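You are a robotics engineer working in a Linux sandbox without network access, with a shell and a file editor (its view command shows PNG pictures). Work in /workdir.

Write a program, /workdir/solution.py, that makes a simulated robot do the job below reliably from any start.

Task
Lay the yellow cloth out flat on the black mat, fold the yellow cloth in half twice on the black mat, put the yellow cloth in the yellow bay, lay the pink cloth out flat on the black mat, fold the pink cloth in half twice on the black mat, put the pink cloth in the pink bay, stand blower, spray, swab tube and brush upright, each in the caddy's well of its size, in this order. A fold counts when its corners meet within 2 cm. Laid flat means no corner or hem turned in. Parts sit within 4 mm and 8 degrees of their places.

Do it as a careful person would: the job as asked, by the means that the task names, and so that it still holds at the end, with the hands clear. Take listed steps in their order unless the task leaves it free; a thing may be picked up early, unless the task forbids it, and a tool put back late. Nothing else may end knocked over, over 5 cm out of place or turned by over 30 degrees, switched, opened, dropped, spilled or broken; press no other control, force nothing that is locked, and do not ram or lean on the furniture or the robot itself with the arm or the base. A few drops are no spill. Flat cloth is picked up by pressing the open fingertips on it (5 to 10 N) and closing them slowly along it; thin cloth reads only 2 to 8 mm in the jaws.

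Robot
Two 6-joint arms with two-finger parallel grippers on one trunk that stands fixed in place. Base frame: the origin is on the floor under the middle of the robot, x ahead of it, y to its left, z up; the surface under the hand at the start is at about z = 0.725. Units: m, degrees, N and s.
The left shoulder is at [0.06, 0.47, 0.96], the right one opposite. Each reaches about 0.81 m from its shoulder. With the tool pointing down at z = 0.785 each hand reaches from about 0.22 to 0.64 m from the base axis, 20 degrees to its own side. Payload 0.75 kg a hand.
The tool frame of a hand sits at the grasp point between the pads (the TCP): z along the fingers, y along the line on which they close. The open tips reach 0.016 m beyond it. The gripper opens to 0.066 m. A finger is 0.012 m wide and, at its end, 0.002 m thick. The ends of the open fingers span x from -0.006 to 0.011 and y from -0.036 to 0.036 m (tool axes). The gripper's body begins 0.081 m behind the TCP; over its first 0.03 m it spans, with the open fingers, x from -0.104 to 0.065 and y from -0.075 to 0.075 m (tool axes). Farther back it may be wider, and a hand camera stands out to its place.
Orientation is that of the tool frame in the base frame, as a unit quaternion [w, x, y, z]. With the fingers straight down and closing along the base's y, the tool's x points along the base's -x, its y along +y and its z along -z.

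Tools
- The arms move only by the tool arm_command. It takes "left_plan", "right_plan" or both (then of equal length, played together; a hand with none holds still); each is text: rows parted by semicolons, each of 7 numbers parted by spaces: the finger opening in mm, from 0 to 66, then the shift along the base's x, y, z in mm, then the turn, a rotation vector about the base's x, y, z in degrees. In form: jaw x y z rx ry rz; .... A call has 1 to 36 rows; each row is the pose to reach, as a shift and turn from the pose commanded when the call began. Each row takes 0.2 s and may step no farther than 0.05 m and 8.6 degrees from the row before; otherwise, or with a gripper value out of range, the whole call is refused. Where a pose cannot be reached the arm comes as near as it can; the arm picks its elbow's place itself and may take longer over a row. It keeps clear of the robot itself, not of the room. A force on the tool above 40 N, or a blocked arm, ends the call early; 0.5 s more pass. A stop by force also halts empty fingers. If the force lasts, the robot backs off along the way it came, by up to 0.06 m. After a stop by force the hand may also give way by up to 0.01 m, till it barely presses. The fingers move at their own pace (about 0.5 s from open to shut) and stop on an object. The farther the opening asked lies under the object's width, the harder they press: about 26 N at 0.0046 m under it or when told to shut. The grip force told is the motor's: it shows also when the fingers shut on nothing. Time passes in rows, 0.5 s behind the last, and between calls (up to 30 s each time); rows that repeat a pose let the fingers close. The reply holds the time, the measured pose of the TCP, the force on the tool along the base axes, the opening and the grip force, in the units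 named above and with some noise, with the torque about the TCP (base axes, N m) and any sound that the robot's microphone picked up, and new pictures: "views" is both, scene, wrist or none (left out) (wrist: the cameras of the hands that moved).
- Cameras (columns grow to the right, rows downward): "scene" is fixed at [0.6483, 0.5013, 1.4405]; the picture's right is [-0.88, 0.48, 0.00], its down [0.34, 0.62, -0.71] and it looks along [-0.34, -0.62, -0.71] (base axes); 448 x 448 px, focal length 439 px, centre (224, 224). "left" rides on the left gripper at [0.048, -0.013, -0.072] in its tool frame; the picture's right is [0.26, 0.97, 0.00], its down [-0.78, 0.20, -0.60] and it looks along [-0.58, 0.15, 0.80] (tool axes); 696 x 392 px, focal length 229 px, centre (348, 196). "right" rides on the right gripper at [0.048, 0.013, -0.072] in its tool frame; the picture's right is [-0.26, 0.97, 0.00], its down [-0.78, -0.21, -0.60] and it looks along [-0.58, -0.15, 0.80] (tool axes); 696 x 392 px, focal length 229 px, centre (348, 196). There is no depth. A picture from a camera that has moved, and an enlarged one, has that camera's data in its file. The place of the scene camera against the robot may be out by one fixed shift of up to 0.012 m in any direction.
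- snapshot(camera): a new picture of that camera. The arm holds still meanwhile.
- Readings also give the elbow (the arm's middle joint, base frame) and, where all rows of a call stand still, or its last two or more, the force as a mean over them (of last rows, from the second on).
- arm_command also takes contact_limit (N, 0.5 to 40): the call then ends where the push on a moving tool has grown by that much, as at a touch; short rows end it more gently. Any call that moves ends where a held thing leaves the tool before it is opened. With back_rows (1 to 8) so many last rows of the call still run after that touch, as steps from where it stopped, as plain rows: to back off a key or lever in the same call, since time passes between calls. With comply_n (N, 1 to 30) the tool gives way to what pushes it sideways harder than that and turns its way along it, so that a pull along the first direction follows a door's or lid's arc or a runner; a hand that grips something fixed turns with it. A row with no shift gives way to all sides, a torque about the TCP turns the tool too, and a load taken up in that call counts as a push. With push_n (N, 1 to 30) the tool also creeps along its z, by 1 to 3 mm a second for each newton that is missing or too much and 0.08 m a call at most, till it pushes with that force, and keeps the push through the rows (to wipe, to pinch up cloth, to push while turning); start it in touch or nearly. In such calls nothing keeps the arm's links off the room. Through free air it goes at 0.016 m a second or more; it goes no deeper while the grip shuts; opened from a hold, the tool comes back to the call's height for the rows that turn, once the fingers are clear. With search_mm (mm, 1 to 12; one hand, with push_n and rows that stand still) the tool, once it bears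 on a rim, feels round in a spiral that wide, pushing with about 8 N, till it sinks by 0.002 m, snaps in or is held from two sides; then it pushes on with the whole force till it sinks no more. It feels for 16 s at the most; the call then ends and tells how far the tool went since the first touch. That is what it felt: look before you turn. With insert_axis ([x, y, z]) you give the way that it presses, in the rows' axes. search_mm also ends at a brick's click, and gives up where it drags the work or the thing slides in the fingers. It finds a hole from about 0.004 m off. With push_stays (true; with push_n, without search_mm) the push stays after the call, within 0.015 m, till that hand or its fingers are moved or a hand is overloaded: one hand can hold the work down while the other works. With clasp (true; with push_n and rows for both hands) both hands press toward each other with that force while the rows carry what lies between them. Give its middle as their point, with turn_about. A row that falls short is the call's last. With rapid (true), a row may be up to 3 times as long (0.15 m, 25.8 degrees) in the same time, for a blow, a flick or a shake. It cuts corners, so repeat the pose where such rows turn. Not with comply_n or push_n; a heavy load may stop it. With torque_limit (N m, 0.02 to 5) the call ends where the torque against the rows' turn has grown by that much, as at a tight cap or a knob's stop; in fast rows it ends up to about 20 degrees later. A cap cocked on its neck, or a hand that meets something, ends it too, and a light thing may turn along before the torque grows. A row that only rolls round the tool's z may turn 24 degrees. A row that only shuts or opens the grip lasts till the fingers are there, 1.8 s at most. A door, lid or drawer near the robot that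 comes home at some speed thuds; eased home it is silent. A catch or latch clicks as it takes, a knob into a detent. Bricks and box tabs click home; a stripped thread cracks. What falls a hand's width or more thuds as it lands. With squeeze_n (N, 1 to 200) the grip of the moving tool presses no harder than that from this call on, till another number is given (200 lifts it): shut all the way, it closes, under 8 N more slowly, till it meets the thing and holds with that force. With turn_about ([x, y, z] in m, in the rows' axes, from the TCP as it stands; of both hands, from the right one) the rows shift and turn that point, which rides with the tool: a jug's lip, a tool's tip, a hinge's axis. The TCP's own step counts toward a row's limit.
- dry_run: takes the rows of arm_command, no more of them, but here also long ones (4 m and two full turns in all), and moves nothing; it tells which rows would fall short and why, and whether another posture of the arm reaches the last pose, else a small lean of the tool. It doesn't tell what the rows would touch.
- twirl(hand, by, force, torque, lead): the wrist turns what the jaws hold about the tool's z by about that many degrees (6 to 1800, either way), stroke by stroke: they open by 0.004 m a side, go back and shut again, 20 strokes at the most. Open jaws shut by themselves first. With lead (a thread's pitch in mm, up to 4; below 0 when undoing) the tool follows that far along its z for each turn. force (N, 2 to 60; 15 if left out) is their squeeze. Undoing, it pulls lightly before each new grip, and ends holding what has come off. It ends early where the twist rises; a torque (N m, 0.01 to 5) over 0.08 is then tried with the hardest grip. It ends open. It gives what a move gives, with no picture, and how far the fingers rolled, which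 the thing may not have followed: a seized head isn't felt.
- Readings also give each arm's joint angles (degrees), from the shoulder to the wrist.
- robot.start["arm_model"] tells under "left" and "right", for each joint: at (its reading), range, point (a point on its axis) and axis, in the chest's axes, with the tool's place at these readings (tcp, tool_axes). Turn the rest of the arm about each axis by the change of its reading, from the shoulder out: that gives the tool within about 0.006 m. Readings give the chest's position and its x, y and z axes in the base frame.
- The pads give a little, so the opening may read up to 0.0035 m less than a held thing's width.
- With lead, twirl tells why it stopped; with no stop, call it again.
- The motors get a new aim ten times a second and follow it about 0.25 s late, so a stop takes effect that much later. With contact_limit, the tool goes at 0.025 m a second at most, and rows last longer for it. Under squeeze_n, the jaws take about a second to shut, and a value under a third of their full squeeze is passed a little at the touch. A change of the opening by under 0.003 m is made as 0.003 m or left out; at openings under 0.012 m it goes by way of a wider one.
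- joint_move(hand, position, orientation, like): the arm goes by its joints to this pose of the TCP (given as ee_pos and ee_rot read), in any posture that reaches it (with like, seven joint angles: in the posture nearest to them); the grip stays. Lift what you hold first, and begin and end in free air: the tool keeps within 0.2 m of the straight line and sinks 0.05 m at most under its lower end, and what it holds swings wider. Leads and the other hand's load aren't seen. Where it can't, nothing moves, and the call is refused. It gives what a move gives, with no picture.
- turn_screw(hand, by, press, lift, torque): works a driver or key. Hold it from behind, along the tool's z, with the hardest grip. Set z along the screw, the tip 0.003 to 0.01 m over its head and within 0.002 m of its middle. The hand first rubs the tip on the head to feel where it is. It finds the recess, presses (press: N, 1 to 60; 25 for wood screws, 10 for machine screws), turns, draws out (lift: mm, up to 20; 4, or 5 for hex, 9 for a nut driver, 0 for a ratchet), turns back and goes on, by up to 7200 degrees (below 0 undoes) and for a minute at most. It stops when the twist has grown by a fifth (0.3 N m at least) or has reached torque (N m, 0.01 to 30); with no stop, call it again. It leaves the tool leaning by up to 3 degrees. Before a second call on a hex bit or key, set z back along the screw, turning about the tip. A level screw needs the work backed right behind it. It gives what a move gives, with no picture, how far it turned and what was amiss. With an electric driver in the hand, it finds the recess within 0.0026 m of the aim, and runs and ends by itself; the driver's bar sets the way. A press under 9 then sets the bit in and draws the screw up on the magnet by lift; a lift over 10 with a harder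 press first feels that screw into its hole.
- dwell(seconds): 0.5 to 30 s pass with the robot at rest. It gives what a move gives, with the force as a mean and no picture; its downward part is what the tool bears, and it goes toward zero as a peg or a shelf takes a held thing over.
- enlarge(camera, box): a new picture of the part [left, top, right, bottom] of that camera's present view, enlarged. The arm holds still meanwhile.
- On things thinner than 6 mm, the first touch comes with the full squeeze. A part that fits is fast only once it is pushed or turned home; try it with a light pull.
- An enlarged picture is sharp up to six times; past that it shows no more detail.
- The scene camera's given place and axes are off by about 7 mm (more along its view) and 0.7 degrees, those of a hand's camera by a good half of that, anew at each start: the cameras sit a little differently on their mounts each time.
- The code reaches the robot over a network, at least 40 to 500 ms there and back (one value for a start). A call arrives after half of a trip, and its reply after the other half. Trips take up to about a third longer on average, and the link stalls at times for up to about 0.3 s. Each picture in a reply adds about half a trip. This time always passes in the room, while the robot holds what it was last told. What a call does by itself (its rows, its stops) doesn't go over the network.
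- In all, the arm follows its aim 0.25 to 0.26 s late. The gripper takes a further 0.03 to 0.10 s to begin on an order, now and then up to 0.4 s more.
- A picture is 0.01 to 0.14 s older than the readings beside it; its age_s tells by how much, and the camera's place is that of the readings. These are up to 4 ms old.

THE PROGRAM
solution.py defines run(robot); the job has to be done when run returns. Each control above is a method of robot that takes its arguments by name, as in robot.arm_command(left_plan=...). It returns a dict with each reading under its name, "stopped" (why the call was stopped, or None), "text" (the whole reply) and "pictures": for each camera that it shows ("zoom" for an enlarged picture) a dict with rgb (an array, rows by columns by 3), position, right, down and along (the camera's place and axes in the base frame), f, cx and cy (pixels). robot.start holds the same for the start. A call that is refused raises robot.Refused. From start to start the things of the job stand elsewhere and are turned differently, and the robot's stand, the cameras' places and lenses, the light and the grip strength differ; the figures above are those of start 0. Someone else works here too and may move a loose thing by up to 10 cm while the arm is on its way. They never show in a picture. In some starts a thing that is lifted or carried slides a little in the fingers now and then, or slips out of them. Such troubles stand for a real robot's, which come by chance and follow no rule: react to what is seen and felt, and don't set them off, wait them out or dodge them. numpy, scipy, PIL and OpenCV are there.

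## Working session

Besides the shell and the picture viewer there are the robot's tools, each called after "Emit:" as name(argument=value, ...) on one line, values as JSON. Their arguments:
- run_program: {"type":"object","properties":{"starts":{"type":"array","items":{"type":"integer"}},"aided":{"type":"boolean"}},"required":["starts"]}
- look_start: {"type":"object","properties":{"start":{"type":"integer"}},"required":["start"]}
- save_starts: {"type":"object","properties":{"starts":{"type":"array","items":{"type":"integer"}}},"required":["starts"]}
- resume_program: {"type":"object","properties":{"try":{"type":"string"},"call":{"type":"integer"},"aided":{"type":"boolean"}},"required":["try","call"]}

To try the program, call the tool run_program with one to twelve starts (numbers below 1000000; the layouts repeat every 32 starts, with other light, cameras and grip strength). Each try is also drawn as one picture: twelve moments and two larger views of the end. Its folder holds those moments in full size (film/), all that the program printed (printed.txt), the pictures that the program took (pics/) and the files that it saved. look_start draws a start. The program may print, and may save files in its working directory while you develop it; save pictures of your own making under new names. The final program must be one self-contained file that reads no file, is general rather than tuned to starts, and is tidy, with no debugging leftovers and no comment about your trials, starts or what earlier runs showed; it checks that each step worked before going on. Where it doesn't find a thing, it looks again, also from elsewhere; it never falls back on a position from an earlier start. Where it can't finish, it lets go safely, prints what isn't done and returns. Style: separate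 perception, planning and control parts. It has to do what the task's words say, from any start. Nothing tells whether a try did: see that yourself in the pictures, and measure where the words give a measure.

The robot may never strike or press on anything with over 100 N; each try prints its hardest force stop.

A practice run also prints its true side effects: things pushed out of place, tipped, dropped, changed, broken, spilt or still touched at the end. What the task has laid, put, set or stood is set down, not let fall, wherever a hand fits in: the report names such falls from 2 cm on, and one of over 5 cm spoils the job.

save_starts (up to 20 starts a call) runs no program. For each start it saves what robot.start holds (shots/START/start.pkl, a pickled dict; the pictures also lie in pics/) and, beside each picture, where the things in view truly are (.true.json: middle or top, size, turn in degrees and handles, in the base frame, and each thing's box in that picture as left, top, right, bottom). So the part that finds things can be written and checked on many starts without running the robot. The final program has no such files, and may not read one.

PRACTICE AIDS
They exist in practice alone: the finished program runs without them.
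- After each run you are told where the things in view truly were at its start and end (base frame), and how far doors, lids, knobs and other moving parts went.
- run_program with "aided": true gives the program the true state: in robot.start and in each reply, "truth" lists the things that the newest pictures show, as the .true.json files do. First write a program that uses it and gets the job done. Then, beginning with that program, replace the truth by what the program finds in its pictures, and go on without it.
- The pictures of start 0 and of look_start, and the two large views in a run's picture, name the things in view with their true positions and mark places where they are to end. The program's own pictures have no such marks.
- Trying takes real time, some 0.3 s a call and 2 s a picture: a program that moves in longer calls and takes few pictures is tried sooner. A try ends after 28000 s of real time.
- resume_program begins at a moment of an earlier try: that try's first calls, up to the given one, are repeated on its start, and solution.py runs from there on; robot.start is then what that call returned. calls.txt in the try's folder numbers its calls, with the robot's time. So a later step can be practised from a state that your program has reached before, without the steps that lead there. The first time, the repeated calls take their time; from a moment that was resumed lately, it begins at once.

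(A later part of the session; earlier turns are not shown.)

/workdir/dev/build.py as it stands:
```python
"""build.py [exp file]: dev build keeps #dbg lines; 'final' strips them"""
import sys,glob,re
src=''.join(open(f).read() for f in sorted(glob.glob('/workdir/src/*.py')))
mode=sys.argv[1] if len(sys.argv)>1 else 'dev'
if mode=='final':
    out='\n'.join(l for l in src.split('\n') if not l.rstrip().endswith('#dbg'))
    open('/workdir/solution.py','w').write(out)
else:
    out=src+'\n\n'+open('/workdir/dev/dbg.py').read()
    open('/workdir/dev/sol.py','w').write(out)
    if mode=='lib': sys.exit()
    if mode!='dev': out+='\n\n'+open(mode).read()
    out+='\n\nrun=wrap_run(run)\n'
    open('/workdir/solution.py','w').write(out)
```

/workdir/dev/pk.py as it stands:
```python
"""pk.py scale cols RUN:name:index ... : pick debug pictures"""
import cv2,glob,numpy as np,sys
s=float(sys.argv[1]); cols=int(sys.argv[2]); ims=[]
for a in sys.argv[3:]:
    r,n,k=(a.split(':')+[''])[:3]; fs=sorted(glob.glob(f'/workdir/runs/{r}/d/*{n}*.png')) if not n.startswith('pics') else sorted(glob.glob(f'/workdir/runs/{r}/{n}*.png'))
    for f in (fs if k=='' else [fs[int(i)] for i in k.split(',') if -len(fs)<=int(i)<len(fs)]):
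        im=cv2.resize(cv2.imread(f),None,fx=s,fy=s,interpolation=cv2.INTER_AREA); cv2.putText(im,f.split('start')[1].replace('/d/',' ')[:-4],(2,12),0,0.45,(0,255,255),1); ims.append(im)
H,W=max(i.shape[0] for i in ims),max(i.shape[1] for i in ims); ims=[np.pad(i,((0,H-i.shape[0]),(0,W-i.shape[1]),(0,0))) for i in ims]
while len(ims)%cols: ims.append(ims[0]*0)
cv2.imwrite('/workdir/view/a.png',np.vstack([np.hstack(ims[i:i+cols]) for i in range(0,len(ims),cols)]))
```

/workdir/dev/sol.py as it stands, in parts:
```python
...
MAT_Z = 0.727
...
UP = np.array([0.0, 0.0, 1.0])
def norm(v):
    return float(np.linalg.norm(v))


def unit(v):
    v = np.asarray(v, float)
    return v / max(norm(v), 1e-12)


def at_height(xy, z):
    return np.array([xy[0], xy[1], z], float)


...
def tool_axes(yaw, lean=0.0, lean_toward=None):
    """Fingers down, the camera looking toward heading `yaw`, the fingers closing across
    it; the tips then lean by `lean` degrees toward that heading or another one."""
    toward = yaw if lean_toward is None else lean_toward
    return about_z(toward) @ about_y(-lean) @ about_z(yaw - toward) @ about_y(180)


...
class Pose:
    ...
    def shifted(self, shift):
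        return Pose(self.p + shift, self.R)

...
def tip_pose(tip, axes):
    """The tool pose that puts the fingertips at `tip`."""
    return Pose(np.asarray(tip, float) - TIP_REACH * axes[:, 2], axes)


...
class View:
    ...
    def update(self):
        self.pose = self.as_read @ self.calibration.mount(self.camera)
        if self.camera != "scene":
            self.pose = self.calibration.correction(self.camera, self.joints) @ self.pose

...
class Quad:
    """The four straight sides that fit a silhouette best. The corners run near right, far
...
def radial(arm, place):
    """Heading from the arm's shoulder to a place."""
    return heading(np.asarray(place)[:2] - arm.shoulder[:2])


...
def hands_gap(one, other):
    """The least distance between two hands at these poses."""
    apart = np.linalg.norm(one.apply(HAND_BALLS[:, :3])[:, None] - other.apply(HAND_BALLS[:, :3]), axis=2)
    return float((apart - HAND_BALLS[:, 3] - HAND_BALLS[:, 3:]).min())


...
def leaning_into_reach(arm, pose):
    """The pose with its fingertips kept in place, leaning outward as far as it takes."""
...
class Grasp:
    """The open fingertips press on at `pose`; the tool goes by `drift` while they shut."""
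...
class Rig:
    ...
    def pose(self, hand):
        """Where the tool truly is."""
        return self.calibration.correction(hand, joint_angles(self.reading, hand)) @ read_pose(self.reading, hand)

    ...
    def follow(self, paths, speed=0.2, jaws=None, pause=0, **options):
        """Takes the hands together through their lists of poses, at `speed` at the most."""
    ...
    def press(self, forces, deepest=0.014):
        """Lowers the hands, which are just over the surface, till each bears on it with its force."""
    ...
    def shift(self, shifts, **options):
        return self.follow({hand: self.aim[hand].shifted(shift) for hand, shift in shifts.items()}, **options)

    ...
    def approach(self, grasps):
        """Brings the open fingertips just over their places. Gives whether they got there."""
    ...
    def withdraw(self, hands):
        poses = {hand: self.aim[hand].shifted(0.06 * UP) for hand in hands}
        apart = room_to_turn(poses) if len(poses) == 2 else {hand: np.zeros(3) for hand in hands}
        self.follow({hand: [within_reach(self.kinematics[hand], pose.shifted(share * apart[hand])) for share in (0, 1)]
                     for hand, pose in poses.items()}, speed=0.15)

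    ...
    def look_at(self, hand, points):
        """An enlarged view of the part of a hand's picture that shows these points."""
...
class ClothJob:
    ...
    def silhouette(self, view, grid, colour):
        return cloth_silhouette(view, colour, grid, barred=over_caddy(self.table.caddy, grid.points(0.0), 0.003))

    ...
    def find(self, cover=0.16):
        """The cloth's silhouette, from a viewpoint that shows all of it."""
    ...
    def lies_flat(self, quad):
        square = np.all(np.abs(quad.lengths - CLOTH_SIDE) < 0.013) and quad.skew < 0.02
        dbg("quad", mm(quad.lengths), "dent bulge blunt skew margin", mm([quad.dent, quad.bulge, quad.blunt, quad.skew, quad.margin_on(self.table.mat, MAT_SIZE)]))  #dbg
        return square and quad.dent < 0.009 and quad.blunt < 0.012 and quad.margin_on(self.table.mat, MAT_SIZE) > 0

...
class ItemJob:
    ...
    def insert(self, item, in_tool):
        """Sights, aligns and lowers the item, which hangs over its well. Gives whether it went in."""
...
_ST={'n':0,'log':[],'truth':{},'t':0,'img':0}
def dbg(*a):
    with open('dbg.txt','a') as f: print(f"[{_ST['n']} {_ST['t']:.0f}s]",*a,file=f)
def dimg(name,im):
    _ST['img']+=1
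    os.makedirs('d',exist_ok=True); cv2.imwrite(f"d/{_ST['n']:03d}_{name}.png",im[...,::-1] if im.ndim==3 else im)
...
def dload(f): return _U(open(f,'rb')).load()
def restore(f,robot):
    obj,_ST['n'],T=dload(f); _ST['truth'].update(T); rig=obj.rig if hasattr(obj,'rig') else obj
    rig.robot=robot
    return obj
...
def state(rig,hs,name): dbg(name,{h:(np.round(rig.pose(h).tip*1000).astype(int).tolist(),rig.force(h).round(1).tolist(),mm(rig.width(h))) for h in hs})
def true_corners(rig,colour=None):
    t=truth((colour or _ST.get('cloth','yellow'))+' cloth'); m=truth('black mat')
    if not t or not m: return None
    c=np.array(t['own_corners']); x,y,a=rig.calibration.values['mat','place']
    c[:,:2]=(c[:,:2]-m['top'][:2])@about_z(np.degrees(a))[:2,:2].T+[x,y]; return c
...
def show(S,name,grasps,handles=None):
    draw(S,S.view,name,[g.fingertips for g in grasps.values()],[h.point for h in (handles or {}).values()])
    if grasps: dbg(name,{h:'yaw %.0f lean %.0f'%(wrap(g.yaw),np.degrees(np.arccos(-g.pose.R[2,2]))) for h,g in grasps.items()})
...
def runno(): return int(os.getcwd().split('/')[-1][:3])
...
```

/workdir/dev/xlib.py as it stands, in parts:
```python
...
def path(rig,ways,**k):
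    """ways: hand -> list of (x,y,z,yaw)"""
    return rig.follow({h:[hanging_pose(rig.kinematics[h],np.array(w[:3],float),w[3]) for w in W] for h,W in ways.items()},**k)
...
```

Emit:
resume_program(try="050_start25", call=132, aided=true)

```text
start 25: the program ran to its end; ended at 255 s after 23 calls; force stops 0; side effects: kit cloth yellow is still touched; picture: runs/051_start25/film.png
truly, at the start (base frame, m): yellow cloth middle [0.433, 0.09, 0.74], its own corners [[0.331, 0.049, 0.726], [0.401, 0.097, 0.726], [0.507, 0.026, 0.727], [0.428, 0.18, 0.727]], 29% lying open; black mat top [0.4, -0.15, 0.727], turned -90.0 degrees; yellow bay top [0.346, -0.42, 0.729], turned -90.0 degrees; pink cloth middle [0.37, 0.214, 0.741], its own corners [[0.379, 0.287, 0.726], [0.454, 0.232, 0.726], [0.353, 0.27, 0.729], [0.279, 0.244, 0.726]], 27% lying open; pink bay top [0.514, -0.42, 0.729], turned -90.0 degrees; air blower middle [0.379, -0.613, 0.777], turned -175.0 degrees; screen spray middle [0.282, -0.6, 0.777], turned -171.0 degrees; swab tube middle [0.545, -0.667, 0.764], turned -171.0 degrees; dusting brush middle [0.53, -0.607, 0.769], turned -101.0 degrees; cleaning caddy middle [0.43, -0.445, 0.739], turned -90.0 degrees
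truly, at the end (base frame, m): yellow cloth middle [0.344, -0.153, 0.733], its own corners [[0.404, -0.026, 0.728], [0.394, -0.28, 0.728], [0.394, -0.25, 0.773], [0.408, -0.031, 0.732]], 47% lying open; black mat top [0.4, -0.15, 0.727], turned -90.0 degrees; yellow bay top [0.346, -0.42, 0.729], turned -90.0 degrees; pink cloth middle [0.37, 0.214, 0.741], its own corners [[0.379, 0.287, 0.726], [0.454, 0.232, 0.726], [0.353, 0.27, 0.729], [0.279, 0.244, 0.726]], 27% lying open; pink bay top [0.514, -0.42, 0.729], turned -90.0 degrees; air blower middle [0.379, -0.613, 0.777], turned -175.0 degrees; screen spray middle [0.282, -0.6, 0.777], turned -171.0 degrees; swab tube middle [0.545, -0.667, 0.764], turned -171.0 degrees; dusting brush middle [0.53, -0.607, 0.769], turned -101.0 degrees; cleaning caddy middle [0.43, -0.445, 0.739], turned -90.0 degrees; array drive middle [0.315, 0.479, 0.783], turned -90.0 degrees; array drive middle [0.315, 0.507, 0.783], turned -90.0 degrees; array drive middle [0.315, 0.451, 0.783], turned -90.0 degrees; array drive middle [0.315, 0.423, 0.783], turned -90.0 degrees; controller card middle [0.468, 0.488, 0.76], turned -90.0 degrees; memory module middle [0.434, 0.491, 0.748], turned -90.0 degrees
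```

Emit:
resume_program(try="050_start19", call=147, aided=true)

```text
start 19: the program ran to its end; ended at 266 s after 22 calls; force stops 0; side effects: kit cloth yellow is still touched; picture: runs/052_start19/film.png
truly, at the start (base frame, m): yellow cloth middle [0.483, 0.14, 0.74], its own corners [[0.381, 0.099, 0.726], [0.451, 0.147, 0.726], [0.557, 0.076, 0.727], [0.478, 0.23, 0.727]], 29% lying open; black mat top [0.45, -0.1, 0.727], turned -90.0 degrees; yellow bay top [0.396, -0.37, 0.729], turned -90.0 degrees; pink cloth middle [0.42, 0.264, 0.741], its own corners [[0.429, 0.337, 0.726], [0.504, 0.282, 0.726], [0.403, 0.32, 0.729], [0.329, 0.294, 0.726]], 27% lying open; pink bay top [0.564, -0.37, 0.729], turned -90.0 degrees; air blower middle [0.517, -0.611, 0.777], turned -146.0 degrees; screen spray middle [0.416, -0.595, 0.777], turned 68.0 degrees; swab tube middle [0.66, -0.566, 0.764], turned -39.0 degrees; dusting brush middle [0.524, -0.547, 0.769], turned -63.0 degrees
truly, at the end (base frame, m): yellow cloth middle [0.397, -0.101, 0.734], its own corners [[0.45, -0.181, 0.769], [0.446, 0.008, 0.738], [0.457, 0.023, 0.728], [0.435, -0.204, 0.765]], 44% lying open; black mat top [0.45, -0.1, 0.727], turned -90.0 degrees; yellow bay top [0.396, -0.37, 0.729], turned -90.0 degrees; pink cloth middle [0.42, 0.264, 0.741], its own corners [[0.429, 0.337, 0.726], [0.504, 0.282, 0.726], [0.403, 0.32, 0.729], [0.329, 0.294, 0.726]], 27% lying open; pink bay top [0.564, -0.37, 0.729], turned -90.0 degrees; air blower middle [0.517, -0.611, 0.777], turned -146.0 degrees; screen spray middle [0.416, -0.595, 0.777], turned 68.0 degrees; swab tube middle [0.66, -0.566, 0.764], turned -39.0 degrees; dusting brush middle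 [0.524, -0.547, 0.769], turned -63.0 degrees; cleaning caddy middle [0.48, -0.395, 0.739], turned -90.0 degrees; array drive middle [0.365, 0.473, 0.783], turned -90.0 degrees; array drive middle [0.365, 0.501, 0.783], turned -90.0 degrees; array drive middle [0.365, 0.529, 0.783], turned -90.0 degrees; array drive middle [0.365, 0.557, 0.783], turned -90.0 degrees; drive rack middle [0.365, 0.515, 0.74], turned -90.0 degrees; cooling fan middle [0.562, 0.461, 0.763], turned -90.0 degrees
```

```bash
cd /workdir && python3 dev/pk.py 0.95 4 051_start25:: 052_start19:: ; cut -c1-150 runs/051_start25/dbg.txt runs/052_start19/dbg.txt
```

```text
[142 245s] pressed {'right': ([349, -275, 729], [-0.6, -0.5, 6.2], 35.9)}
[144 246s] closing {'right': ([349, -276, 729], [-1.3, -0.7, 1.0], 28.7)}
[146 248s] closing {'right': ([348, -275, 728], [-0.9, -1.9, 3.2], 21.9)}
[148 249s] closing {'right': ([348, -274, 728], [-1.2, -2.0, 3.2], 14.3)}
[150 251s] closing {'right': ([353, -268, 729], [-0.8, -3.1, 7.1], 1.9)}
[152 253s] up {'right': ([351, -261, 741], [-0.9, -0.6, -1.7], 1.9)}
[154 254s] up {'right': ([351, -237, 761], [-0.5, 0.0, -2.7], 1.9)}
[155 254s] real time 42 cpu 1
[156 258s] pressed {'right': ([397, -222, 732], [-1.1, -0.7, 5.4], 36.0)}
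[158 259s] closing {'right': ([396, -222, 731], [-2.0, -1.6, 1.5], 29.1)}
[160 261s] closing {'right': ([397, -220, 730], [-1.6, -2.1, 2.4], 21.1)}
[162 262s] closing {'right': ([398, -219, 730], [-0.9, -2.2, 2.1], 12.4)}
[164 263s] closing {'right': ([404, -215, 734], [-0.7, -1.7, 6.7], 2.2)}
[166 265s] up {'right': ([396, -208, 743], [0.6, -0.7, -1.6], 2.2)}
[168 266s] up {'right': ([397, -184, 763], [-1.0, -0.9, -1.7], 2.2)}
[169 266s] real time 50 cpu 1
```

View /workdir/view/a.png

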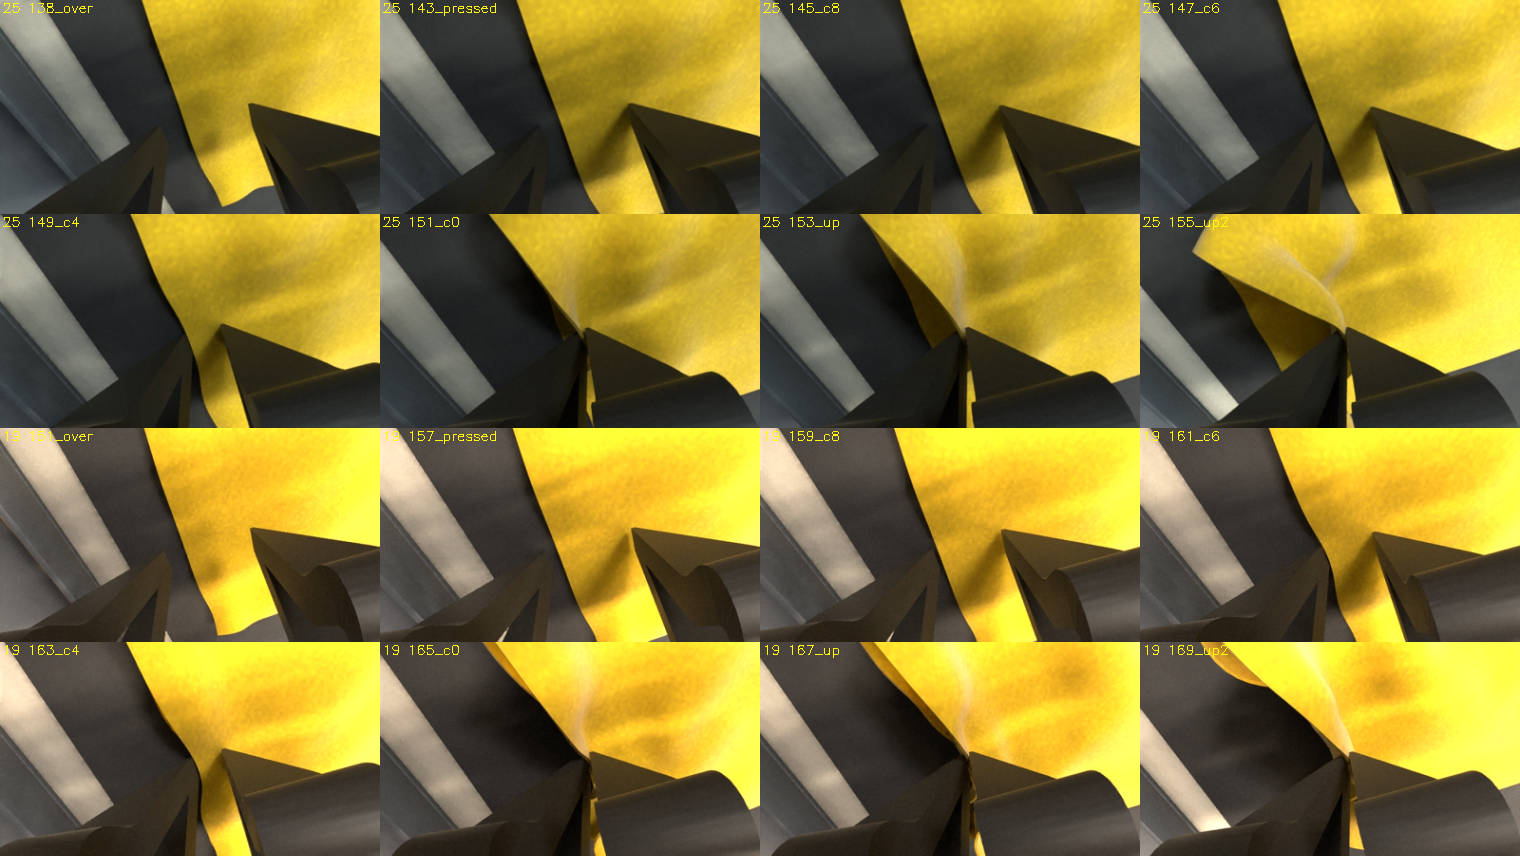

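```bash
cd /workdir && cat > dev/t17.py <<'E'
"""per-stage true corner offsets against the fitted quad"""
import sys,glob; sys.path.insert(0,'/workdir/dev')
from sol import *
for r in sys.argv[1:]:
 for d in sorted(glob.glob('/workdir/runs/'+r+'*')):
  for ck in sorted(glob.glob(d+'/ck/*.pkl')):
    n=ck.split('/')[-1]; call,name=n[:3],n[3:-4]
    if name=='bay': continue
    job,_,T=dload(ck); f=f'{d}/d/{call}_see.pkl'
    if not os.path.exists(f): continue
    v,g,T=dload(f); q=Quad(job.silhouette(v,g,job.colour)); _ST['truth'].update(T); c=true_corners(job.rig,job.colour)
    out=[]
    for i,p in enumerate(c):
        k=int(np.argmin(np.linalg.norm(q.corners-p[:2],axis=1))); sx=[1,-1,-1,1][k]; sy=[1,1,-1,-1][k]
        out.append((k,i,'%s%d(%3d,%3d,%2d)'%(['nr','fr','fl','nl'][k],i,1000*sx*(p[0]-q.corners[k][0]),1000*sy*(p[1]-q.corners[k][1]),1000*(p[2]-.728))))
    print(d.split('start')[1],job.colour[0],name.ljust(6),' '.join(o[2] for o in sorted(out)),np.round(q.lengths*1000).astype(int))
E
python3 dev/build.py lib; python3 dev/t17.py 050
```

```text
Traceback (most recent call last):
  File "/workdir/dev/t17.py", line 11, in <module>
    v,g,T=dload(f); q=Quad(job.silhouette(v,g,job.colour)); _ST['truth'].update(T); c=true_corners(job.rig,job.colour)
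                                                            ^^^
NameError: name '_ST' is not defined
```

```bash
cd /workdir && sed -i 's/^from sol import \*/from sol import *; from sol import _ST/' dev/t17.py; python3 dev/t17.py 050
```

```text
18 y flat   nr1( -2,  1, 2) fr2(  4,  4, 0) fl3(  5,  7, 8) nl0( -1,  2, 5) [258 257 252 256]
18 y strip  fr1( 10,  4, 2) fr2(  8,  1, 2) fl0( 11,  4, 0) fl3( 11, 12, 8) [127 263 133 248]
18 y packet fr1(-16, 40, 0) fl0(  0, 13, 0) fl2( 10,  8,14) fl3( -2, 27, 6) [144 183 125 117]
18 p flat   nr2(  0,  0, 0) fr1(  4,  9, 1) fl0(  3,  5, 8) nl3(  7, 10, 0) [250 258 250 259]
18 p strip  fr1( 14, 13,16) fr2( 31,  0,11) fl0( 12, 13,28) fl3( 26, 16,15) [133 262 133 254]
18 p packet fl0(  8,  9,26) fl1( 12, 19,28) fl2( 21, 10,31) fl3( 23, 14,13) [131 129 134 131]
19 y flat   nr3(  2,  8, 7) fr0(  5,  3, 8) fl1( 12, 12, 8) nl2(  0,  1, 0) [258 256 257 259]
19 y strip  fr0(  9,  2,12) fr3( 10,  7, 1) fl1( 18, 15,10) fl2(  7,  0, 0) [129 260 132 257]
19 y packet fr3( 16, 43, 0) fl0( -1,  8, 1) fl1( -3, 29,10) fl2(-12, 10, 0) [171 197 115 121]
19 p flat   nr0(  0, -1, 0) fr1(  5,  0, 4) fl2(  7,  0, 0) nl3(  4, 10, 0) [260 256 258 258]
19 p strip  fr0( 10,  0, 2) fr1(  8,  0, 3) fl2( 11,  6,16) fl3( 23, 15,12) [130 264 134 252]
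19 p packet fl0(  9,  4,13) fl1( 62, 31, 2) fl2( 11,  6,12) fl3( 15, 10, 8) [134 131 141 131]
20 y flat   nr1(  0,  2,10) fr0(  6,  8,11) fl3(  1,  0, 0) nl2( -1,  6, 7) [256 256 254 257]
20 y strip  fr0( 13,  5,10) fr1( 17,  2, 1) fl2(  9,  4, 0) fl3(  7,  3, 3) [125 261 131 257]
20 y packet fl0(  8,  7, 0) fl1( 18,  7, 7) fl2(  1, 14, 0) fl3(  0, 12, 2) [131 131 131 130]
20 p flat   nr1( -1,  0, 2) fr0(  3,  1, 6) fl3( 17, 16,17) nl2(  0,  0, 1) [260 260 261 258]
20 p strip  fr0(  9,  0, 7) fr1(  9,  1, 1) fl2( 12,  2, 0) fl3( 22, 18,17) [132 262 129 258]
20 p packet fl0(  5,  6,10) fl1(  7, 16,14) fl2(  7, 10, 0) fl3( 15, 19, 9) [133 139 134 127]
22 y flat   nr1(  0, -1, 0) fr0(  7,  2, 3) fl3( -2,  0, 0) nl2(  0,  0, 1) [263 253 254 257]
22 y strip  fr0(  9,  1, 4) fr1( 13,  3, 0) fl2(  6,  0, 0) fl3(  4,  6, 0) [129 263 127 255]
22 y packet fl0(  3,  3,10) fl1(  6,  9,11) fl2( -1,  7, 0) fl3(  0,  7, 2) [133 134 128 128]
22 p flat   nr2(  0, -1, 0) fr1( 12,  7, 7) fl0(  2,  0, 2) nl3(  1,  6,11) [259 258 259 259]
22 p strip  fr1( 12, 14, 9) fr2( 11,  0, 0) fl0(  5,  1, 5) fl3( 19, 19, 0) [129 265 133 254]
22 p packet fr2(-17, 33, 0) fl0(  0,  3, 1) fl1( 11, 10, 4) fl3( 16, 20, 0) [142 173 131 127]
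23 y flat   nr3( -2,  1, 0) fr0(  9,  2, 6) fl1(  9,  9, 9) nl2(  0,  0, 5) [259 258 256 256]
23 y strip  fr0( 11, -2,10) fr3(  0,  6, 0) fl1( 12, 23,15) fl2( 12,  5, 6) [127 265 131 256]
23 y packet fl0( 20,  2, 8) fl1(  9, 32,12) fl2( 10, 17, 4) fl3( 12, 22,13) [132 141 128 130]
23 p flat   nr2( -7,  0, 6) fr1(  4,  3, 3) fl0(  5,  4, 8) nl3(  8,  4, 0) [254 261 253 253]
23 p strip  fr1(  5, 17, 9) fr2(  6,  0, 2) fl0( 29,  4,10) fl3( 21, 19,15) [131 273 130 260]
23 p packet fr2( 53, 49, 2) fl0(-12, 16, 9) fl1(-25, 24,16) fl3(-16, 30,14) [207 229  82 133]
25 y flat   nr1(  5,  5,13) fr2(  3,  7, 7) fl3(  0,  1, 1) nl0( -2,  0, 1) [259 258 255 257]
25 y strip  fr1(  8,  9, 0) fr2(  4,  5,10) fl0(  7,  0, 0) fl3(  3,  4, 4) [129 264 129 255]
25 y packet fr1(-13, 67, 6) fl0(  3,  0, 0) fl3( -2,  8, 5) nl2( 56, 15, 3) [154 170 125 121]
25 p flat   nr1( -2,  2, 8) fr2(  4,  1, 1) fl3(  8,  3, 0) nl0(  0,  0, 0) [259 252 256 257]
25 p strip  fr1(  9,  7, 0) fr2(  5,  1, 3) fl0( 13,  0, 1) fl3( 15, 18, 1) [129 267 127 255]
25 p packet fr1(-19, 32, 3) fl0( 10,  0, 1) fl2(  3,  9,17) fl3( 13, 18, 1) [150 191 127 122]
26 y flat   nr1(  0,  0, 2) fr2( 12,  2,15) fl3(  9,  5,12) nl0( -1,  1, 0) [261 260 258 257]
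26 y strip  fr1( 16,  1, 0) fr2( 14,  2,17) fl0( 10,  3, 0) fl3( 11, 10,13) [132 264 129 254]
26 y packet fl0(  5, 26, 0) fl1(  8, 21,22) fl2( 12,  7, 2) fl3(  4, 33,10) [134 148 127 131]
26 p flat   nr2(  2,  2, 0) fr1( 14,  1,11) fl0(  4,  4, 8) nl3( -3,  4, 4) [259 256 244 262]
26 p strip  fr1( 20, 20,13) fr2( 21,  2,13) fl0( 24,  4, 9) fl3(  7, 19,12) [133 276 126 256]
26 p packet fr2( 18, 39, 0) fl0( 11,  2, 5) fl1( 12,  9,18) fl3( -5, 21,11) [165 188 120 142]
```

```bash
cd /workdir && sed -n 80,182p src/a_geometry.py; cat > dev/xl2.py <<'E'
import glob
def peek(rig,name,hand='right',at=None):
    v=rig.look_at(hand,(rig.pose(hand).tip if at is None else at)+np.array(list(itertools.product((-.035,.035),(-.04,.04),(0,)))))
    dimg(name,cv2.resize(np.clip(v.rgb*1.5,0,255).astype(np.uint8),(400,int(400*v.rgb.shape[0]/v.rgb.shape[1])),interpolation=cv2.INTER_AREA))
def load(robot,run,call,name):
    job=restore(f'/workdir/runs/{run}/ck/{call:03d}{name}.pkl',robot); _ST['cloth']=job.colour
    view,grid,T=dload(f'/workdir/runs/{run}/d/{call:03d}_see.pkl')
    shape=job.silhouette(view,grid,job.colour); shape.view=view
    return job,job.rig,Quad(shape)
def offsets(job,q,name=''):
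    c=true_corners(job.rig,job.colour); out=[]
    for i,p in enumerate(c):
        k=int(np.argmin(np.linalg.norm(q.corners-p[:2],axis=1))); sx=[1,-1,-1,1][k]; sy=[1,1,-1,-1][k]
        out.append((k,i,'%s%d(%3d,%3d,%2d)'%(['nr','fr','fl','nl'][k],i,1000*sx*(p[0]-q.corners[k][0]),1000*sy*(p[1]-q.corners[k][1]),1000*(p[2]-.728))))
    dbg('OFF',name,' '.join(o[2] for o in sorted(out)),np.round(q.lengths*1000).astype(int))
E
```

```text
def about_z(degrees):
    return turn([0, 0, np.radians(degrees)])


def about_y(degrees):
    return turn([0, np.radians(degrees), 0])


def tool_axes(yaw, lean=0.0, lean_toward=None):
    """Fingers down, the camera looking toward heading `yaw`, the fingers closing across
    it; the tips then lean by `lean` degrees toward that heading or another one."""
    toward = yaw if lean_toward is None else lean_toward
    return about_z(toward) @ about_y(-lean) @ about_z(yaw - toward) @ about_y(180)


@dataclass
class Pose:
    p: np.ndarray
    R: np.ndarray

    def __matmul__(self, other):
        return Pose(self.p + self.R @ other.p, self.R @ other.R)

    def inverse(self):
        return Pose(-self.R.T @ self.p, self.R.T)

    def apply(self, points):
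        return np.asarray(points) @ self.R.T + self.p

    def shifted(self, shift):
        return Pose(self.p + shift, self.R)

    def toward(self, other, share):
        spin = turn_vector(other.R @ self.R.T)
        return Pose(self.p + share * (other.p - self.p), turn(share * spin) @ self.R)

    def angle_to(self, other):
        return float(np.degrees(norm(turn_vector(other.R @ self.R.T))))

    @property
    def tip(self):
        return self.p + TIP_REACH * self.R[:, 2]


def tip_pose(tip, axes):
    """The tool pose that puts the fingertips at `tip`."""
    return Pose(np.asarray(tip, float) - TIP_REACH * axes[:, 2], axes)


def flat_pose(x, y, yaw):
    """A frame that lies in the table's plane (yaw in radians)."""
    return Pose(np.array([x, y, 0.0]), turn([0, 0, yaw]))


class Kinematics:
    """One arm: a base turn, a shoulder and an elbow in one plane, and a spherical wrist."""

    MOVING = [0, 1, 3, 4, 5, 6]

    def __init__(self, model, chest):
        at = np.radians(model["at"])[self.MOVING]
        points = np.array(model["point"])[self.MOVING] + chest
        self.limits = np.radians(model["range"])[self.MOVING]
        self.shoulder, elbow, wrist = points[1], points[2], points[4]
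        self.upper, self.fore = norm(elbow - self.shoulder), norm(wrist - elbow)
        self.hand = norm(np.array(model["tcp"]) + chest - wrist)
        self.bend = np.arccos(unit(elbow - self.shoulder)[2]) - at[1]
        self.sense = np.sign(model["axis"][0][2])

    def forward(self, q):
        base = turn([0, 0, self.sense * q[0]])
        fore = base @ turn([0, q[1] + q[2], 0])
        axes = fore @ turn([0, 0, self.sense * q[3]]) @ turn([0, q[4], 0]) @ turn([0, 0, self.sense * q[5]])
        upper = base @ [np.sin(q[1] + self.bend), 0, np.cos(q[1] + self.bend)]
        return Pose(self.shoulder + self.upper * upper + self.fore * fore[:, 2] + self.hand * axes[:, 2], axes)

    def inverse(self, pose):
        """Joint angles with the elbow up and the wrist bent down, and the length that the arm has to spare."""
        reach = pose.p - self.hand * pose.R[:, 2] - self.shoulder
        span, swing = norm(reach), np.arctan2(reach[1], reach[0])
        inner = np.arccos(np.clip((self.upper ** 2 + span ** 2 - self.fore ** 2) / (2 * self.upper * span), -1, 1))
        outer = np.arccos(np.clip((self.fore ** 2 + span ** 2 - self.upper ** 2) / (2 * self.fore * span), -1, 1))
        slope = np.arccos(reach[2] / span)
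        wrist = (turn([0, 0, swing]) @ turn([0, slope + outer, 0])).T @ pose.R
        roll = np.arctan2(wrist[1, 2], wrist[0, 2])
        pitch = np.arccos(np.clip(wrist[2, 2], -1, 1))
        spin = np.arctan2(wrist[2, 1], -wrist[2, 0])
        shoulder = slope - inner - self.bend
        q = np.array([self.sense * swing, shoulder, slope + outer - shoulder, self.sense * roll, pitch, self.sense * spin])
        lowest = min(slope, self.limits[1, 1] + self.bend)
        elbow = self.upper * np.array([np.sin(lowest), np.cos(lowest)])
        return q, self.fore - norm(np.array([np.hypot(*reach[:2]), reach[2]]) - elbow)

    def reaches(self, pose, spare=0.012):
        """Whether the pose is in reach, away from the joints' ends, the trunk and a straight wrist."""
        q, left_over = self.inverse(pose)
        margin = np.radians([5, 0, 5, 45, 5, 12])
        inside = np.all(q >= self.limits[:, 0] + margin) and np.all(q <= self.limits[:, 1] - margin)
        return bool(left_over >= spare and inside and self.off_trunk(pose) > 0 and q[4] > np.radians(12))

    def off_trunk(self, pose):
        """How much nearer to the trunk the wrist could come."""
        return norm((pose.p - self.hand * pose.R[:, 2])[:2]) - 0.235
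```

```bash
cd /workdir && cat > dev/x26.py <<'E'
exec(open('/workdir/dev/xl2.py').read())
def fingers_at(arm,place,z,yaw=None):
    return leaning_into_reach(arm,tip_pose(at_height(place,z),tool_axes(radial(arm,place) if yaw is None else yaw)))
def iron(job,q,k,mode):
    rig=job.rig; hand='right' if k<2 else 'left'; other='left' if k<2 else 'right'; arm=rig.kinematics[hand]
    out=unit(q.corners[k]-q.centre); a,b=q.corners[k]-0.05*out,q.corners[k]+0.012*out
    end=fingers_at(arm,b,MAT_Z); start=tip_pose(at_height(a,MAT_Z+0.002),end.R)
    G={hand:Grasp(start,0,0.0,np.zeros(3),4.0,0)}
    if mode=='hold':
        G[other]=Grasp(fingers_at(rig.kinematics[other],q.centre-0.04*out,MAT_Z+0.002),0,0.0,np.zeros(3),8.0,0)
        dbg('gap',hands_gap(*(g.pose for g in G.values())))
    rig.approach(G); rig.follow({h:g.pose.shifted(0.002*UP) for h,g in G.items()},speed=0.05,pause=2)
    rig.press({h:g.force for h,g in G.items()}); state(rig,G,'pressed'); peek(rig,'a%d'%k,hand,at_height(q.corners[k]-0.02*out,MAT_Z))
    if mode=='skim': rig.shift({hand:0.005*UP},speed=0.05,pause=1); state(rig,G,'skim')
    for i in range(3):
        rig.shift({hand:at_height((b-a)/3,0)},speed=0.04); state(rig,G,'stroke'); offsets(job,q)
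    peek(rig,'b%d'%k,hand,at_height(q.corners[k],MAT_Z))
    rig.withdraw(list(G)); peek(rig,'c%d'%k,hand,at_height(q.corners[k],MAT_Z)); offsets(job,q,'after %d'%k)
def run(robot):
    job,rig,q=load(robot,'050_start19',126,'flat'); offsets(job,q,'before')
    mode=['skim','hold'][(runno()-53)%2]
    for k in (2,1,0):
        iron(job,q,k,mode)
    q=Quad(job.find()); job.lies_flat(q); offsets(job,q,'end'); show(q.shape,'end',{})
E
python3 dev/build.py dev/x26.py
```

```text
(no output)
```

Emit:
resume_program(try="050_start19", call=126, aided=true)

```text
start 19: the program ran to its end; ended at 261 s after 47 calls; force stops 0; side effects: none; picture: runs/053_start19/film.png
truly, at the start (base frame, m): yellow cloth middle [0.483, 0.14, 0.74], its own corners [[0.381, 0.099, 0.726], [0.451, 0.147, 0.726], [0.557, 0.076, 0.727], [0.478, 0.23, 0.727]], 29% lying open; black mat top [0.45, -0.1, 0.727], turned -90.0 degrees; yellow bay top [0.396, -0.37, 0.729], turned -90.0 degrees; pink cloth middle [0.42, 0.264, 0.741], its own corners [[0.429, 0.337, 0.726], [0.504, 0.282, 0.726], [0.403, 0.32, 0.729], [0.329, 0.294, 0.726]], 27% lying open; pink bay top [0.564, -0.37, 0.729], turned -90.0 degrees; air blower middle [0.517, -0.611, 0.777], turned -146.0 degrees; screen spray middle [0.416, -0.595, 0.777], turned 68.0 degrees; swab tube middle [0.66, -0.566, 0.764], turned -39.0 degrees; dusting brush middle [0.524, -0.547, 0.769], turned -63.0 degrees
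truly, at the end (base frame, m): yellow cloth middle [0.477, -0.075, 0.729], its own corners [[0.597, -0.205, 0.737], [0.597, 0.039, 0.736], [0.353, 0.058, 0.728], [0.345, -0.192, 0.733]], 99% lying open; black mat top [0.45, -0.1, 0.727], turned -90.0 degrees; yellow bay top [0.396, -0.37, 0.729], turned -90.0 degrees; pink cloth middle [0.42, 0.264, 0.741], its own corners [[0.429, 0.337, 0.726], [0.504, 0.282, 0.726], [0.403, 0.32, 0.729], [0.329, 0.294, 0.726]], 27% lying open; pink bay top [0.564, -0.37, 0.729], turned -90.0 degrees; air blower middle [0.517, -0.611, 0.777], turned -146.0 degrees; screen spray middle [0.416, -0.595, 0.777], turned 68.0 degrees; swab tube middle [0.66, -0.566, 0.764], turned -39.0 degrees; dusting brush middle [0.524, -0.547, 0.769], turned -63.0 degrees; array drive middle [0.365, 0.501, 0.783], turned -90.0 degrees; array drive middle [0.365, 0.473, 0.783], turned -90.0 degrees; array drive middle [0.365, 0.529, 0.783], turned -90.0 degrees; array drive middle [0.365, 0.557, 0.783], turned -90.0 degrees; drive rack middle [0.365, 0.515, 0.74], turned -90.0 degrees; memory module middle [0.484, 0.459, 0.748], turned -90.0 degrees; controller card middle [0.518, 0.538, 0.76], turned -90.0 degrees
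```

Emit:
resume_program(try="050_start19", call=126, aided=true)

```text
start 19: the program ran to its end; ended at 268 s after 50 calls; force stops 0; side effects: none; picture: runs/054_start19/film.png
truly, at the start (base frame, m): yellow cloth middle [0.483, 0.14, 0.74], its own corners [[0.381, 0.099, 0.726], [0.451, 0.147, 0.726], [0.557, 0.076, 0.727], [0.478, 0.23, 0.727]], 29% lying open; black mat top [0.45, -0.1, 0.727], turned -90.0 degrees; yellow bay top [0.396, -0.37, 0.729], turned -90.0 degrees; pink cloth middle [0.42, 0.264, 0.741], its own corners [[0.429, 0.337, 0.726], [0.504, 0.282, 0.726], [0.403, 0.32, 0.729], [0.329, 0.294, 0.726]], 27% lying open; pink bay top [0.564, -0.37, 0.729], turned -90.0 degrees; air blower middle [0.517, -0.611, 0.777], turned -146.0 degrees; screen spray middle [0.416, -0.595, 0.777], turned 68.0 degrees; swab tube middle [0.66, -0.566, 0.764], turned -39.0 degrees; dusting brush middle [0.524, -0.547, 0.769], turned -63.0 degrees
truly, at the end (base frame, m): yellow cloth middle [0.477, -0.107, 0.729], its own corners [[0.604, -0.234, 0.735], [0.595, 0.006, 0.737], [0.351, 0.023, 0.728], [0.352, -0.229, 0.736]], 98% lying open; black mat top [0.45, -0.1, 0.727], turned -90.0 degrees; yellow bay top [0.396, -0.37, 0.729], turned -90.0 degrees; pink cloth middle [0.42, 0.264, 0.741], its own corners [[0.429, 0.337, 0.726], [0.504, 0.282, 0.726], [0.403, 0.32, 0.729], [0.329, 0.294, 0.726]], 27% lying open; pink bay top [0.564, -0.37, 0.729], turned -90.0 degrees; air blower middle [0.517, -0.611, 0.777], turned -146.0 degrees; screen spray middle [0.416, -0.595, 0.777], turned 68.0 degrees; swab tube middle [0.66, -0.566, 0.764], turned -39.0 degrees; dusting brush middle [0.524, -0.547, 0.769], turned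 -63.0 degrees; array drive middle [0.365, 0.473, 0.783], turned -90.0 degrees; array drive middle [0.365, 0.501, 0.783], turned -90.0 degrees; array drive middle [0.365, 0.529, 0.783], turned -90.0 degrees; array drive middle [0.365, 0.557, 0.783], turned -90.0 degrees; drive rack middle [0.365, 0.515, 0.74], turned -90.0 degrees; memory module middle [0.484, 0.459, 0.748], turned -90.0 degrees; controller card middle [0.518, 0.538, 0.76], turned -90.0 degrees
```

```bash
cd /workdir && python3 dev/pk.py 0.8 5 053_start19:: 054_start19:: ; cut -c1-150 runs/053_start19/dbg.txt runs/054_start19/dbg.txt
```

```text
[126 0s] OFF before nr3(  2,  8, 7) fr0(  5,  3, 8) fl1( 12, 12, 8) nl2(  0,  1, 0) [258 256 257 259]
[132 218s] pressed {'left': ([547, -12, 734], [-3.2, 3.0, 4.6], 0.0)}
[134 219s] skim {'left': ([546, -11, 734], [2.4, -2.6, 0.0], 0.0)}
[135 220s] stroke {'left': ([560, 3, 735], [-2.7, 3.5, 1.0], 0.0)}
[135 220s] OFF  nr3( 12, 21, 8) fr0( -3, 12, 9) fl1( -1,  1, 8) nl2( 14,-11, 0) [258 256 257 259]
[136 221s] stroke {'left': ([576, 19, 735], [-2.3, 1.0, 1.6], 0.0)}
[136 221s] OFF  nr3( 12, 21, 8) fr0( -3, 12, 9) fl1( -1,  0, 8) nl2( 14,-11, 0) [258 256 257 259]
[137 222s] stroke {'left': ([588, 31, 734], [-3.9, 1.7, 2.3], 0.0)}
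[137 222s] OFF  nr3( 22, 32, 8) fr0(-14, 23, 9) fl1(-13,-10, 8) nl2( 25,-23, 0) [258 256 257 259]
[140 224s] OFF after 2 nr3( 23, 32, 7) fr0(-16, 25, 8) fl1(-12,-12, 8) nl2( 25,-23, 0) [258 256 257 259]
[146 233s] pressed {'right': ([542, -196, 730], [-4.5, -2.4, 3.2], 0.0)}
[148 235s] skim {'right': ([542, -196, 732], [-2.0, -0.8, 0.2], 0.0)}
[149 236s] stroke {'right': ([554, -210, 732], [-3.5, -2.0, 0.4], 0.0)}
[149 236s] OFF  nr3( 23, 32, 7) fr0(-16, 25, 9) fl1(-12,-12, 8) nl2( 25,-23, 0) [258 256 257 259]
[150 237s] stroke {'right': ([570, -225, 731], [-4.3, -1.8, 0.5], 0.0)}
[150 237s] OFF  nr3( 23, 32, 7) fr0(-16, 25, 8) fl1(-12,-12, 8) nl2( 25,-23, 0) [258 256 257 259]
[151 238s] stroke {'right': ([584, -240, 730], [-4.4, -2.4, 2.1], 0.0)}
[151 238s] OFF  nr3( 23, 32, 7) fr0(-16, 25, 8) fl1(-12,-12, 8) nl2( 25,-23, 0) [258 256 257 259]
[154 240s] OFF after 1 nr3( 23, 32, 7) fr0(-16, 25, 8) fl1(-12,-12, 8) nl2( 25,-23, 0) [258 256 257 259]
[161 249s] pressed {'right': ([356, -190, 730], [-1.4, -2.3, 3.3], 0.0)}
[163 250s] skim {'right': ([357, -188, 735], [1.6, 0.6, -1.9], 0.0)}
[164 252s] stroke {'right': ([341, -203, 736], [1.5, 1.6, -1.6], 0.0)}
[164 252s] OFF  nr3( 22, 32, 5) fr0(-16, 25, 9) fl1(-12,-12, 8) nl2( 25,-23, 0) [258 256 257 259]
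[165 253s] stroke {'right': ([325, -216, 737], [1.6, 1.0, -0.8], 0.0)}
[165 253s] OFF  nr3( 22, 32, 5) fr0(-16, 25, 9) fl1(-12,-12, 8) nl2( 25,-23, 0) [258 256 257 259]
[166 254s] stroke {'right': ([311, -230, 737], [1.6, 2.1, -0.4], 0.0)}
[166 254s] OFF  nr3( 22, 32, 5) fr0(-16, 25, 9) fl1(-12,-12, 8) nl2( 25,-23, 0) [258 256 257 259]
[169 255s] OFF after 0 nr3( 22, 32, 5) fr0(-16, 25, 9) fl1(-12,-12, 8) nl2( 25,-23, 0) [258 256 257 259]
[171 258s] hidden 0.064
[173 261s] see yellow area 1.04 open 0.99 top 0.738
[173 261s] quad [257.5, 261.9, 254.3, 258.5] dent bulge blunt skew margin [5.3, 8.8, 7.7, 1.2, -6.2]
[173 261s] OFF end nr3(  1,  7, 5) fr0(  4,  5, 9) fl1( 11, 12, 8) nl2( -1,  1, 0) [258 262 254 258]
[173 261s] real time 79 cpu 2
[126 0s] OFF before nr3(  2,  8, 7) fr0(  5,  3, 8) fl1( 12, 12, 8) nl2(  0,  1, 0) [258 256 257 259]
[126 0s] gap 0.00044103750913804945
[132 218s] pressed {'left': ([546, -12, 734], [-3.0, 3.8, 3.4], 0.0), 'right': ([420, -128, 729], [-2.6, -2.3, 7.1], 0.0)}
[134 219s] stroke {'left': ([556, -3, 734], [-4.3, 2.4, 1.7], 0.0), 'right': ([421, -128, 729], [-2.2, -2.4, 9.1], 0.0)}
[134 219s] OFF  nr3(  3, 10, 8) fr0(  5,  6, 9) fl1(  5,  8, 8) nl2(  7, -1, 0) [258 256 257 259]
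[135 220s] stroke {'left': ([567, 5, 734], [-4.6, 1.9, 3.8], 0.0), 'right': ([421, -127, 729], [-1.5, -2.1, 7.2], 0.0)}
[135 220s] OFF  nr3(  7, 14, 8) fr0(  0, 18, 9) fl1( -1,  2, 8) nl2( 19, -3, 0) [258 256 257 259]
[136 222s] stroke {'left': ([583, 20, 734], [-6.0, 2.1, 3.4], 0.0), 'right': ([421, -127, 730], [-0.5, -1.7, 7.7], 0.0)}
[136 222s] OFF  nr3(  9, 15, 7) fr0( -1, 21, 9) fl1( -3,  1,12) nl2( 23, -4, 0) [258 256 257 259]
[139 223s] OFF after 2 nr3( 11, 17, 7) fr0( -1, 21, 9) fl1( -2,  0, 9) nl2( 22, -6, 0) [258 256 257 259]
[139 223s] gap 0.034119293600793604
[149 237s] pressed {'right': ([543, -196, 730], [-3.5, -1.8, 3.1], 0.0), 'left': ([427, -75, 732], [-4.4, 5.2, 7.8], 0.0)}
[151 238s] stroke {'right': ([556, -205, 730], [-4.4, -1.9, 3.8], 0.0), 'left': ([427, -75, 732], [-4.0, 5.8, 8.7], 0.0)}
[151 238s] OFF  nr3( 21, 11, 7) fr0(-16, 13, 7) fl1( -2,  0, 9) nl2( 25, -1, 0) [258 256 257 259]
[152 240s] stroke {'right': ([569, -221, 730], [-5.1, -1.4, 1.7], 0.0), 'left': ([427, -75, 732], [-3.5, 4.4, 6.9], 0.0)}
[152 240s] OFF  nr3( 34,  5, 7) fr0(-25,  0,12) fl1(-10, 14, 9) nl2( 25,  3, 0) [258 256 257 259]
[153 241s] stroke {'right': ([584, -235, 730], [-4.5, -1.2, 2.9], 0.0), 'left': ([427, -76, 733], [-2.6, 4.2, 6.8], 0.0)}
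[153 241s] OFF  nr3( 40,  4, 7) fr0(-33, -5, 1) fl1(-11, 20, 9) nl2( 27,  4, 0) [258 256 257 259]
[156 243s] OFF after 1 nr3( 39,  4, 7) fr0(-23,  0, 7) fl1(-11, 20, 9) nl2( 27,  4, 0) [258 256 257 259]
[156 243s] gap 0.01809247878177036
[167 258s] pressed {'right': ([355, -191, 730], [-0.6, -1.0, 4.7], 0.0), 'left': ([483, -75, 734], [-3.3, 5.4, 8.8], 0.0)}
[169 260s] stroke {'right': ([340, -202, 731], [2.1, 1.6, -1.0], 0.0), 'left': ([483, -75, 734], [-4.6, 5.5, 8.7], 0.0)}
[169 260s] OFF  nr3( 29, -4, 8) fr0(-23, -5, 6) fl1(-11, 20, 9) nl2( 23, 11, 0) [258 256 257 259]
[170 261s] stroke {'right': ([325, -217, 732], [2.0, 0.3, -1.5], 0.0), 'left': ([483, -75, 734], [-1.6, 3.1, 6.9], 0.0)}
[170 261s] OFF  nr3( 29, -4, 8) fr0(-23, -5, 6) fl1(-11, 20, 9) nl2( 23, 11, 0) [258 256 257 259]
[171 262s] stroke {'right': ([311, -231, 732], [1.5, 0.7, -1.0], 0.0), 'left': ([483, -75, 734], [-1.0, 3.4, 7.3], 0.0)}
[171 262s] OFF  nr3( 29, -4, 8) fr0(-23, -5, 6) fl1(-11, 20, 9) nl2( 23, 11, 0) [258 256 257 259]
[174 264s] OFF after 0 nr3( 29, -4, 8) fr0(-22, -4, 7) fl1(-10, 20, 9) nl2( 23, 11, 0) [258 256 257 259]
[176 268s] see yellow area 1.01 open 0.98 top 0.737
[176 268s] quad [253.7, 251.2, 254.2, 257.9] dent bulge blunt skew margin [4.8, 6.6, 6.7, 0.9, -3.2]
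[176 268s] OFF end nr3(  4,  4, 8) fr0( -3,  0, 7) fl1(  9, 11, 9) nl2(  0,  1, 0) [254 251 254 258]
[176 268s] real time 82 cpu 2
```

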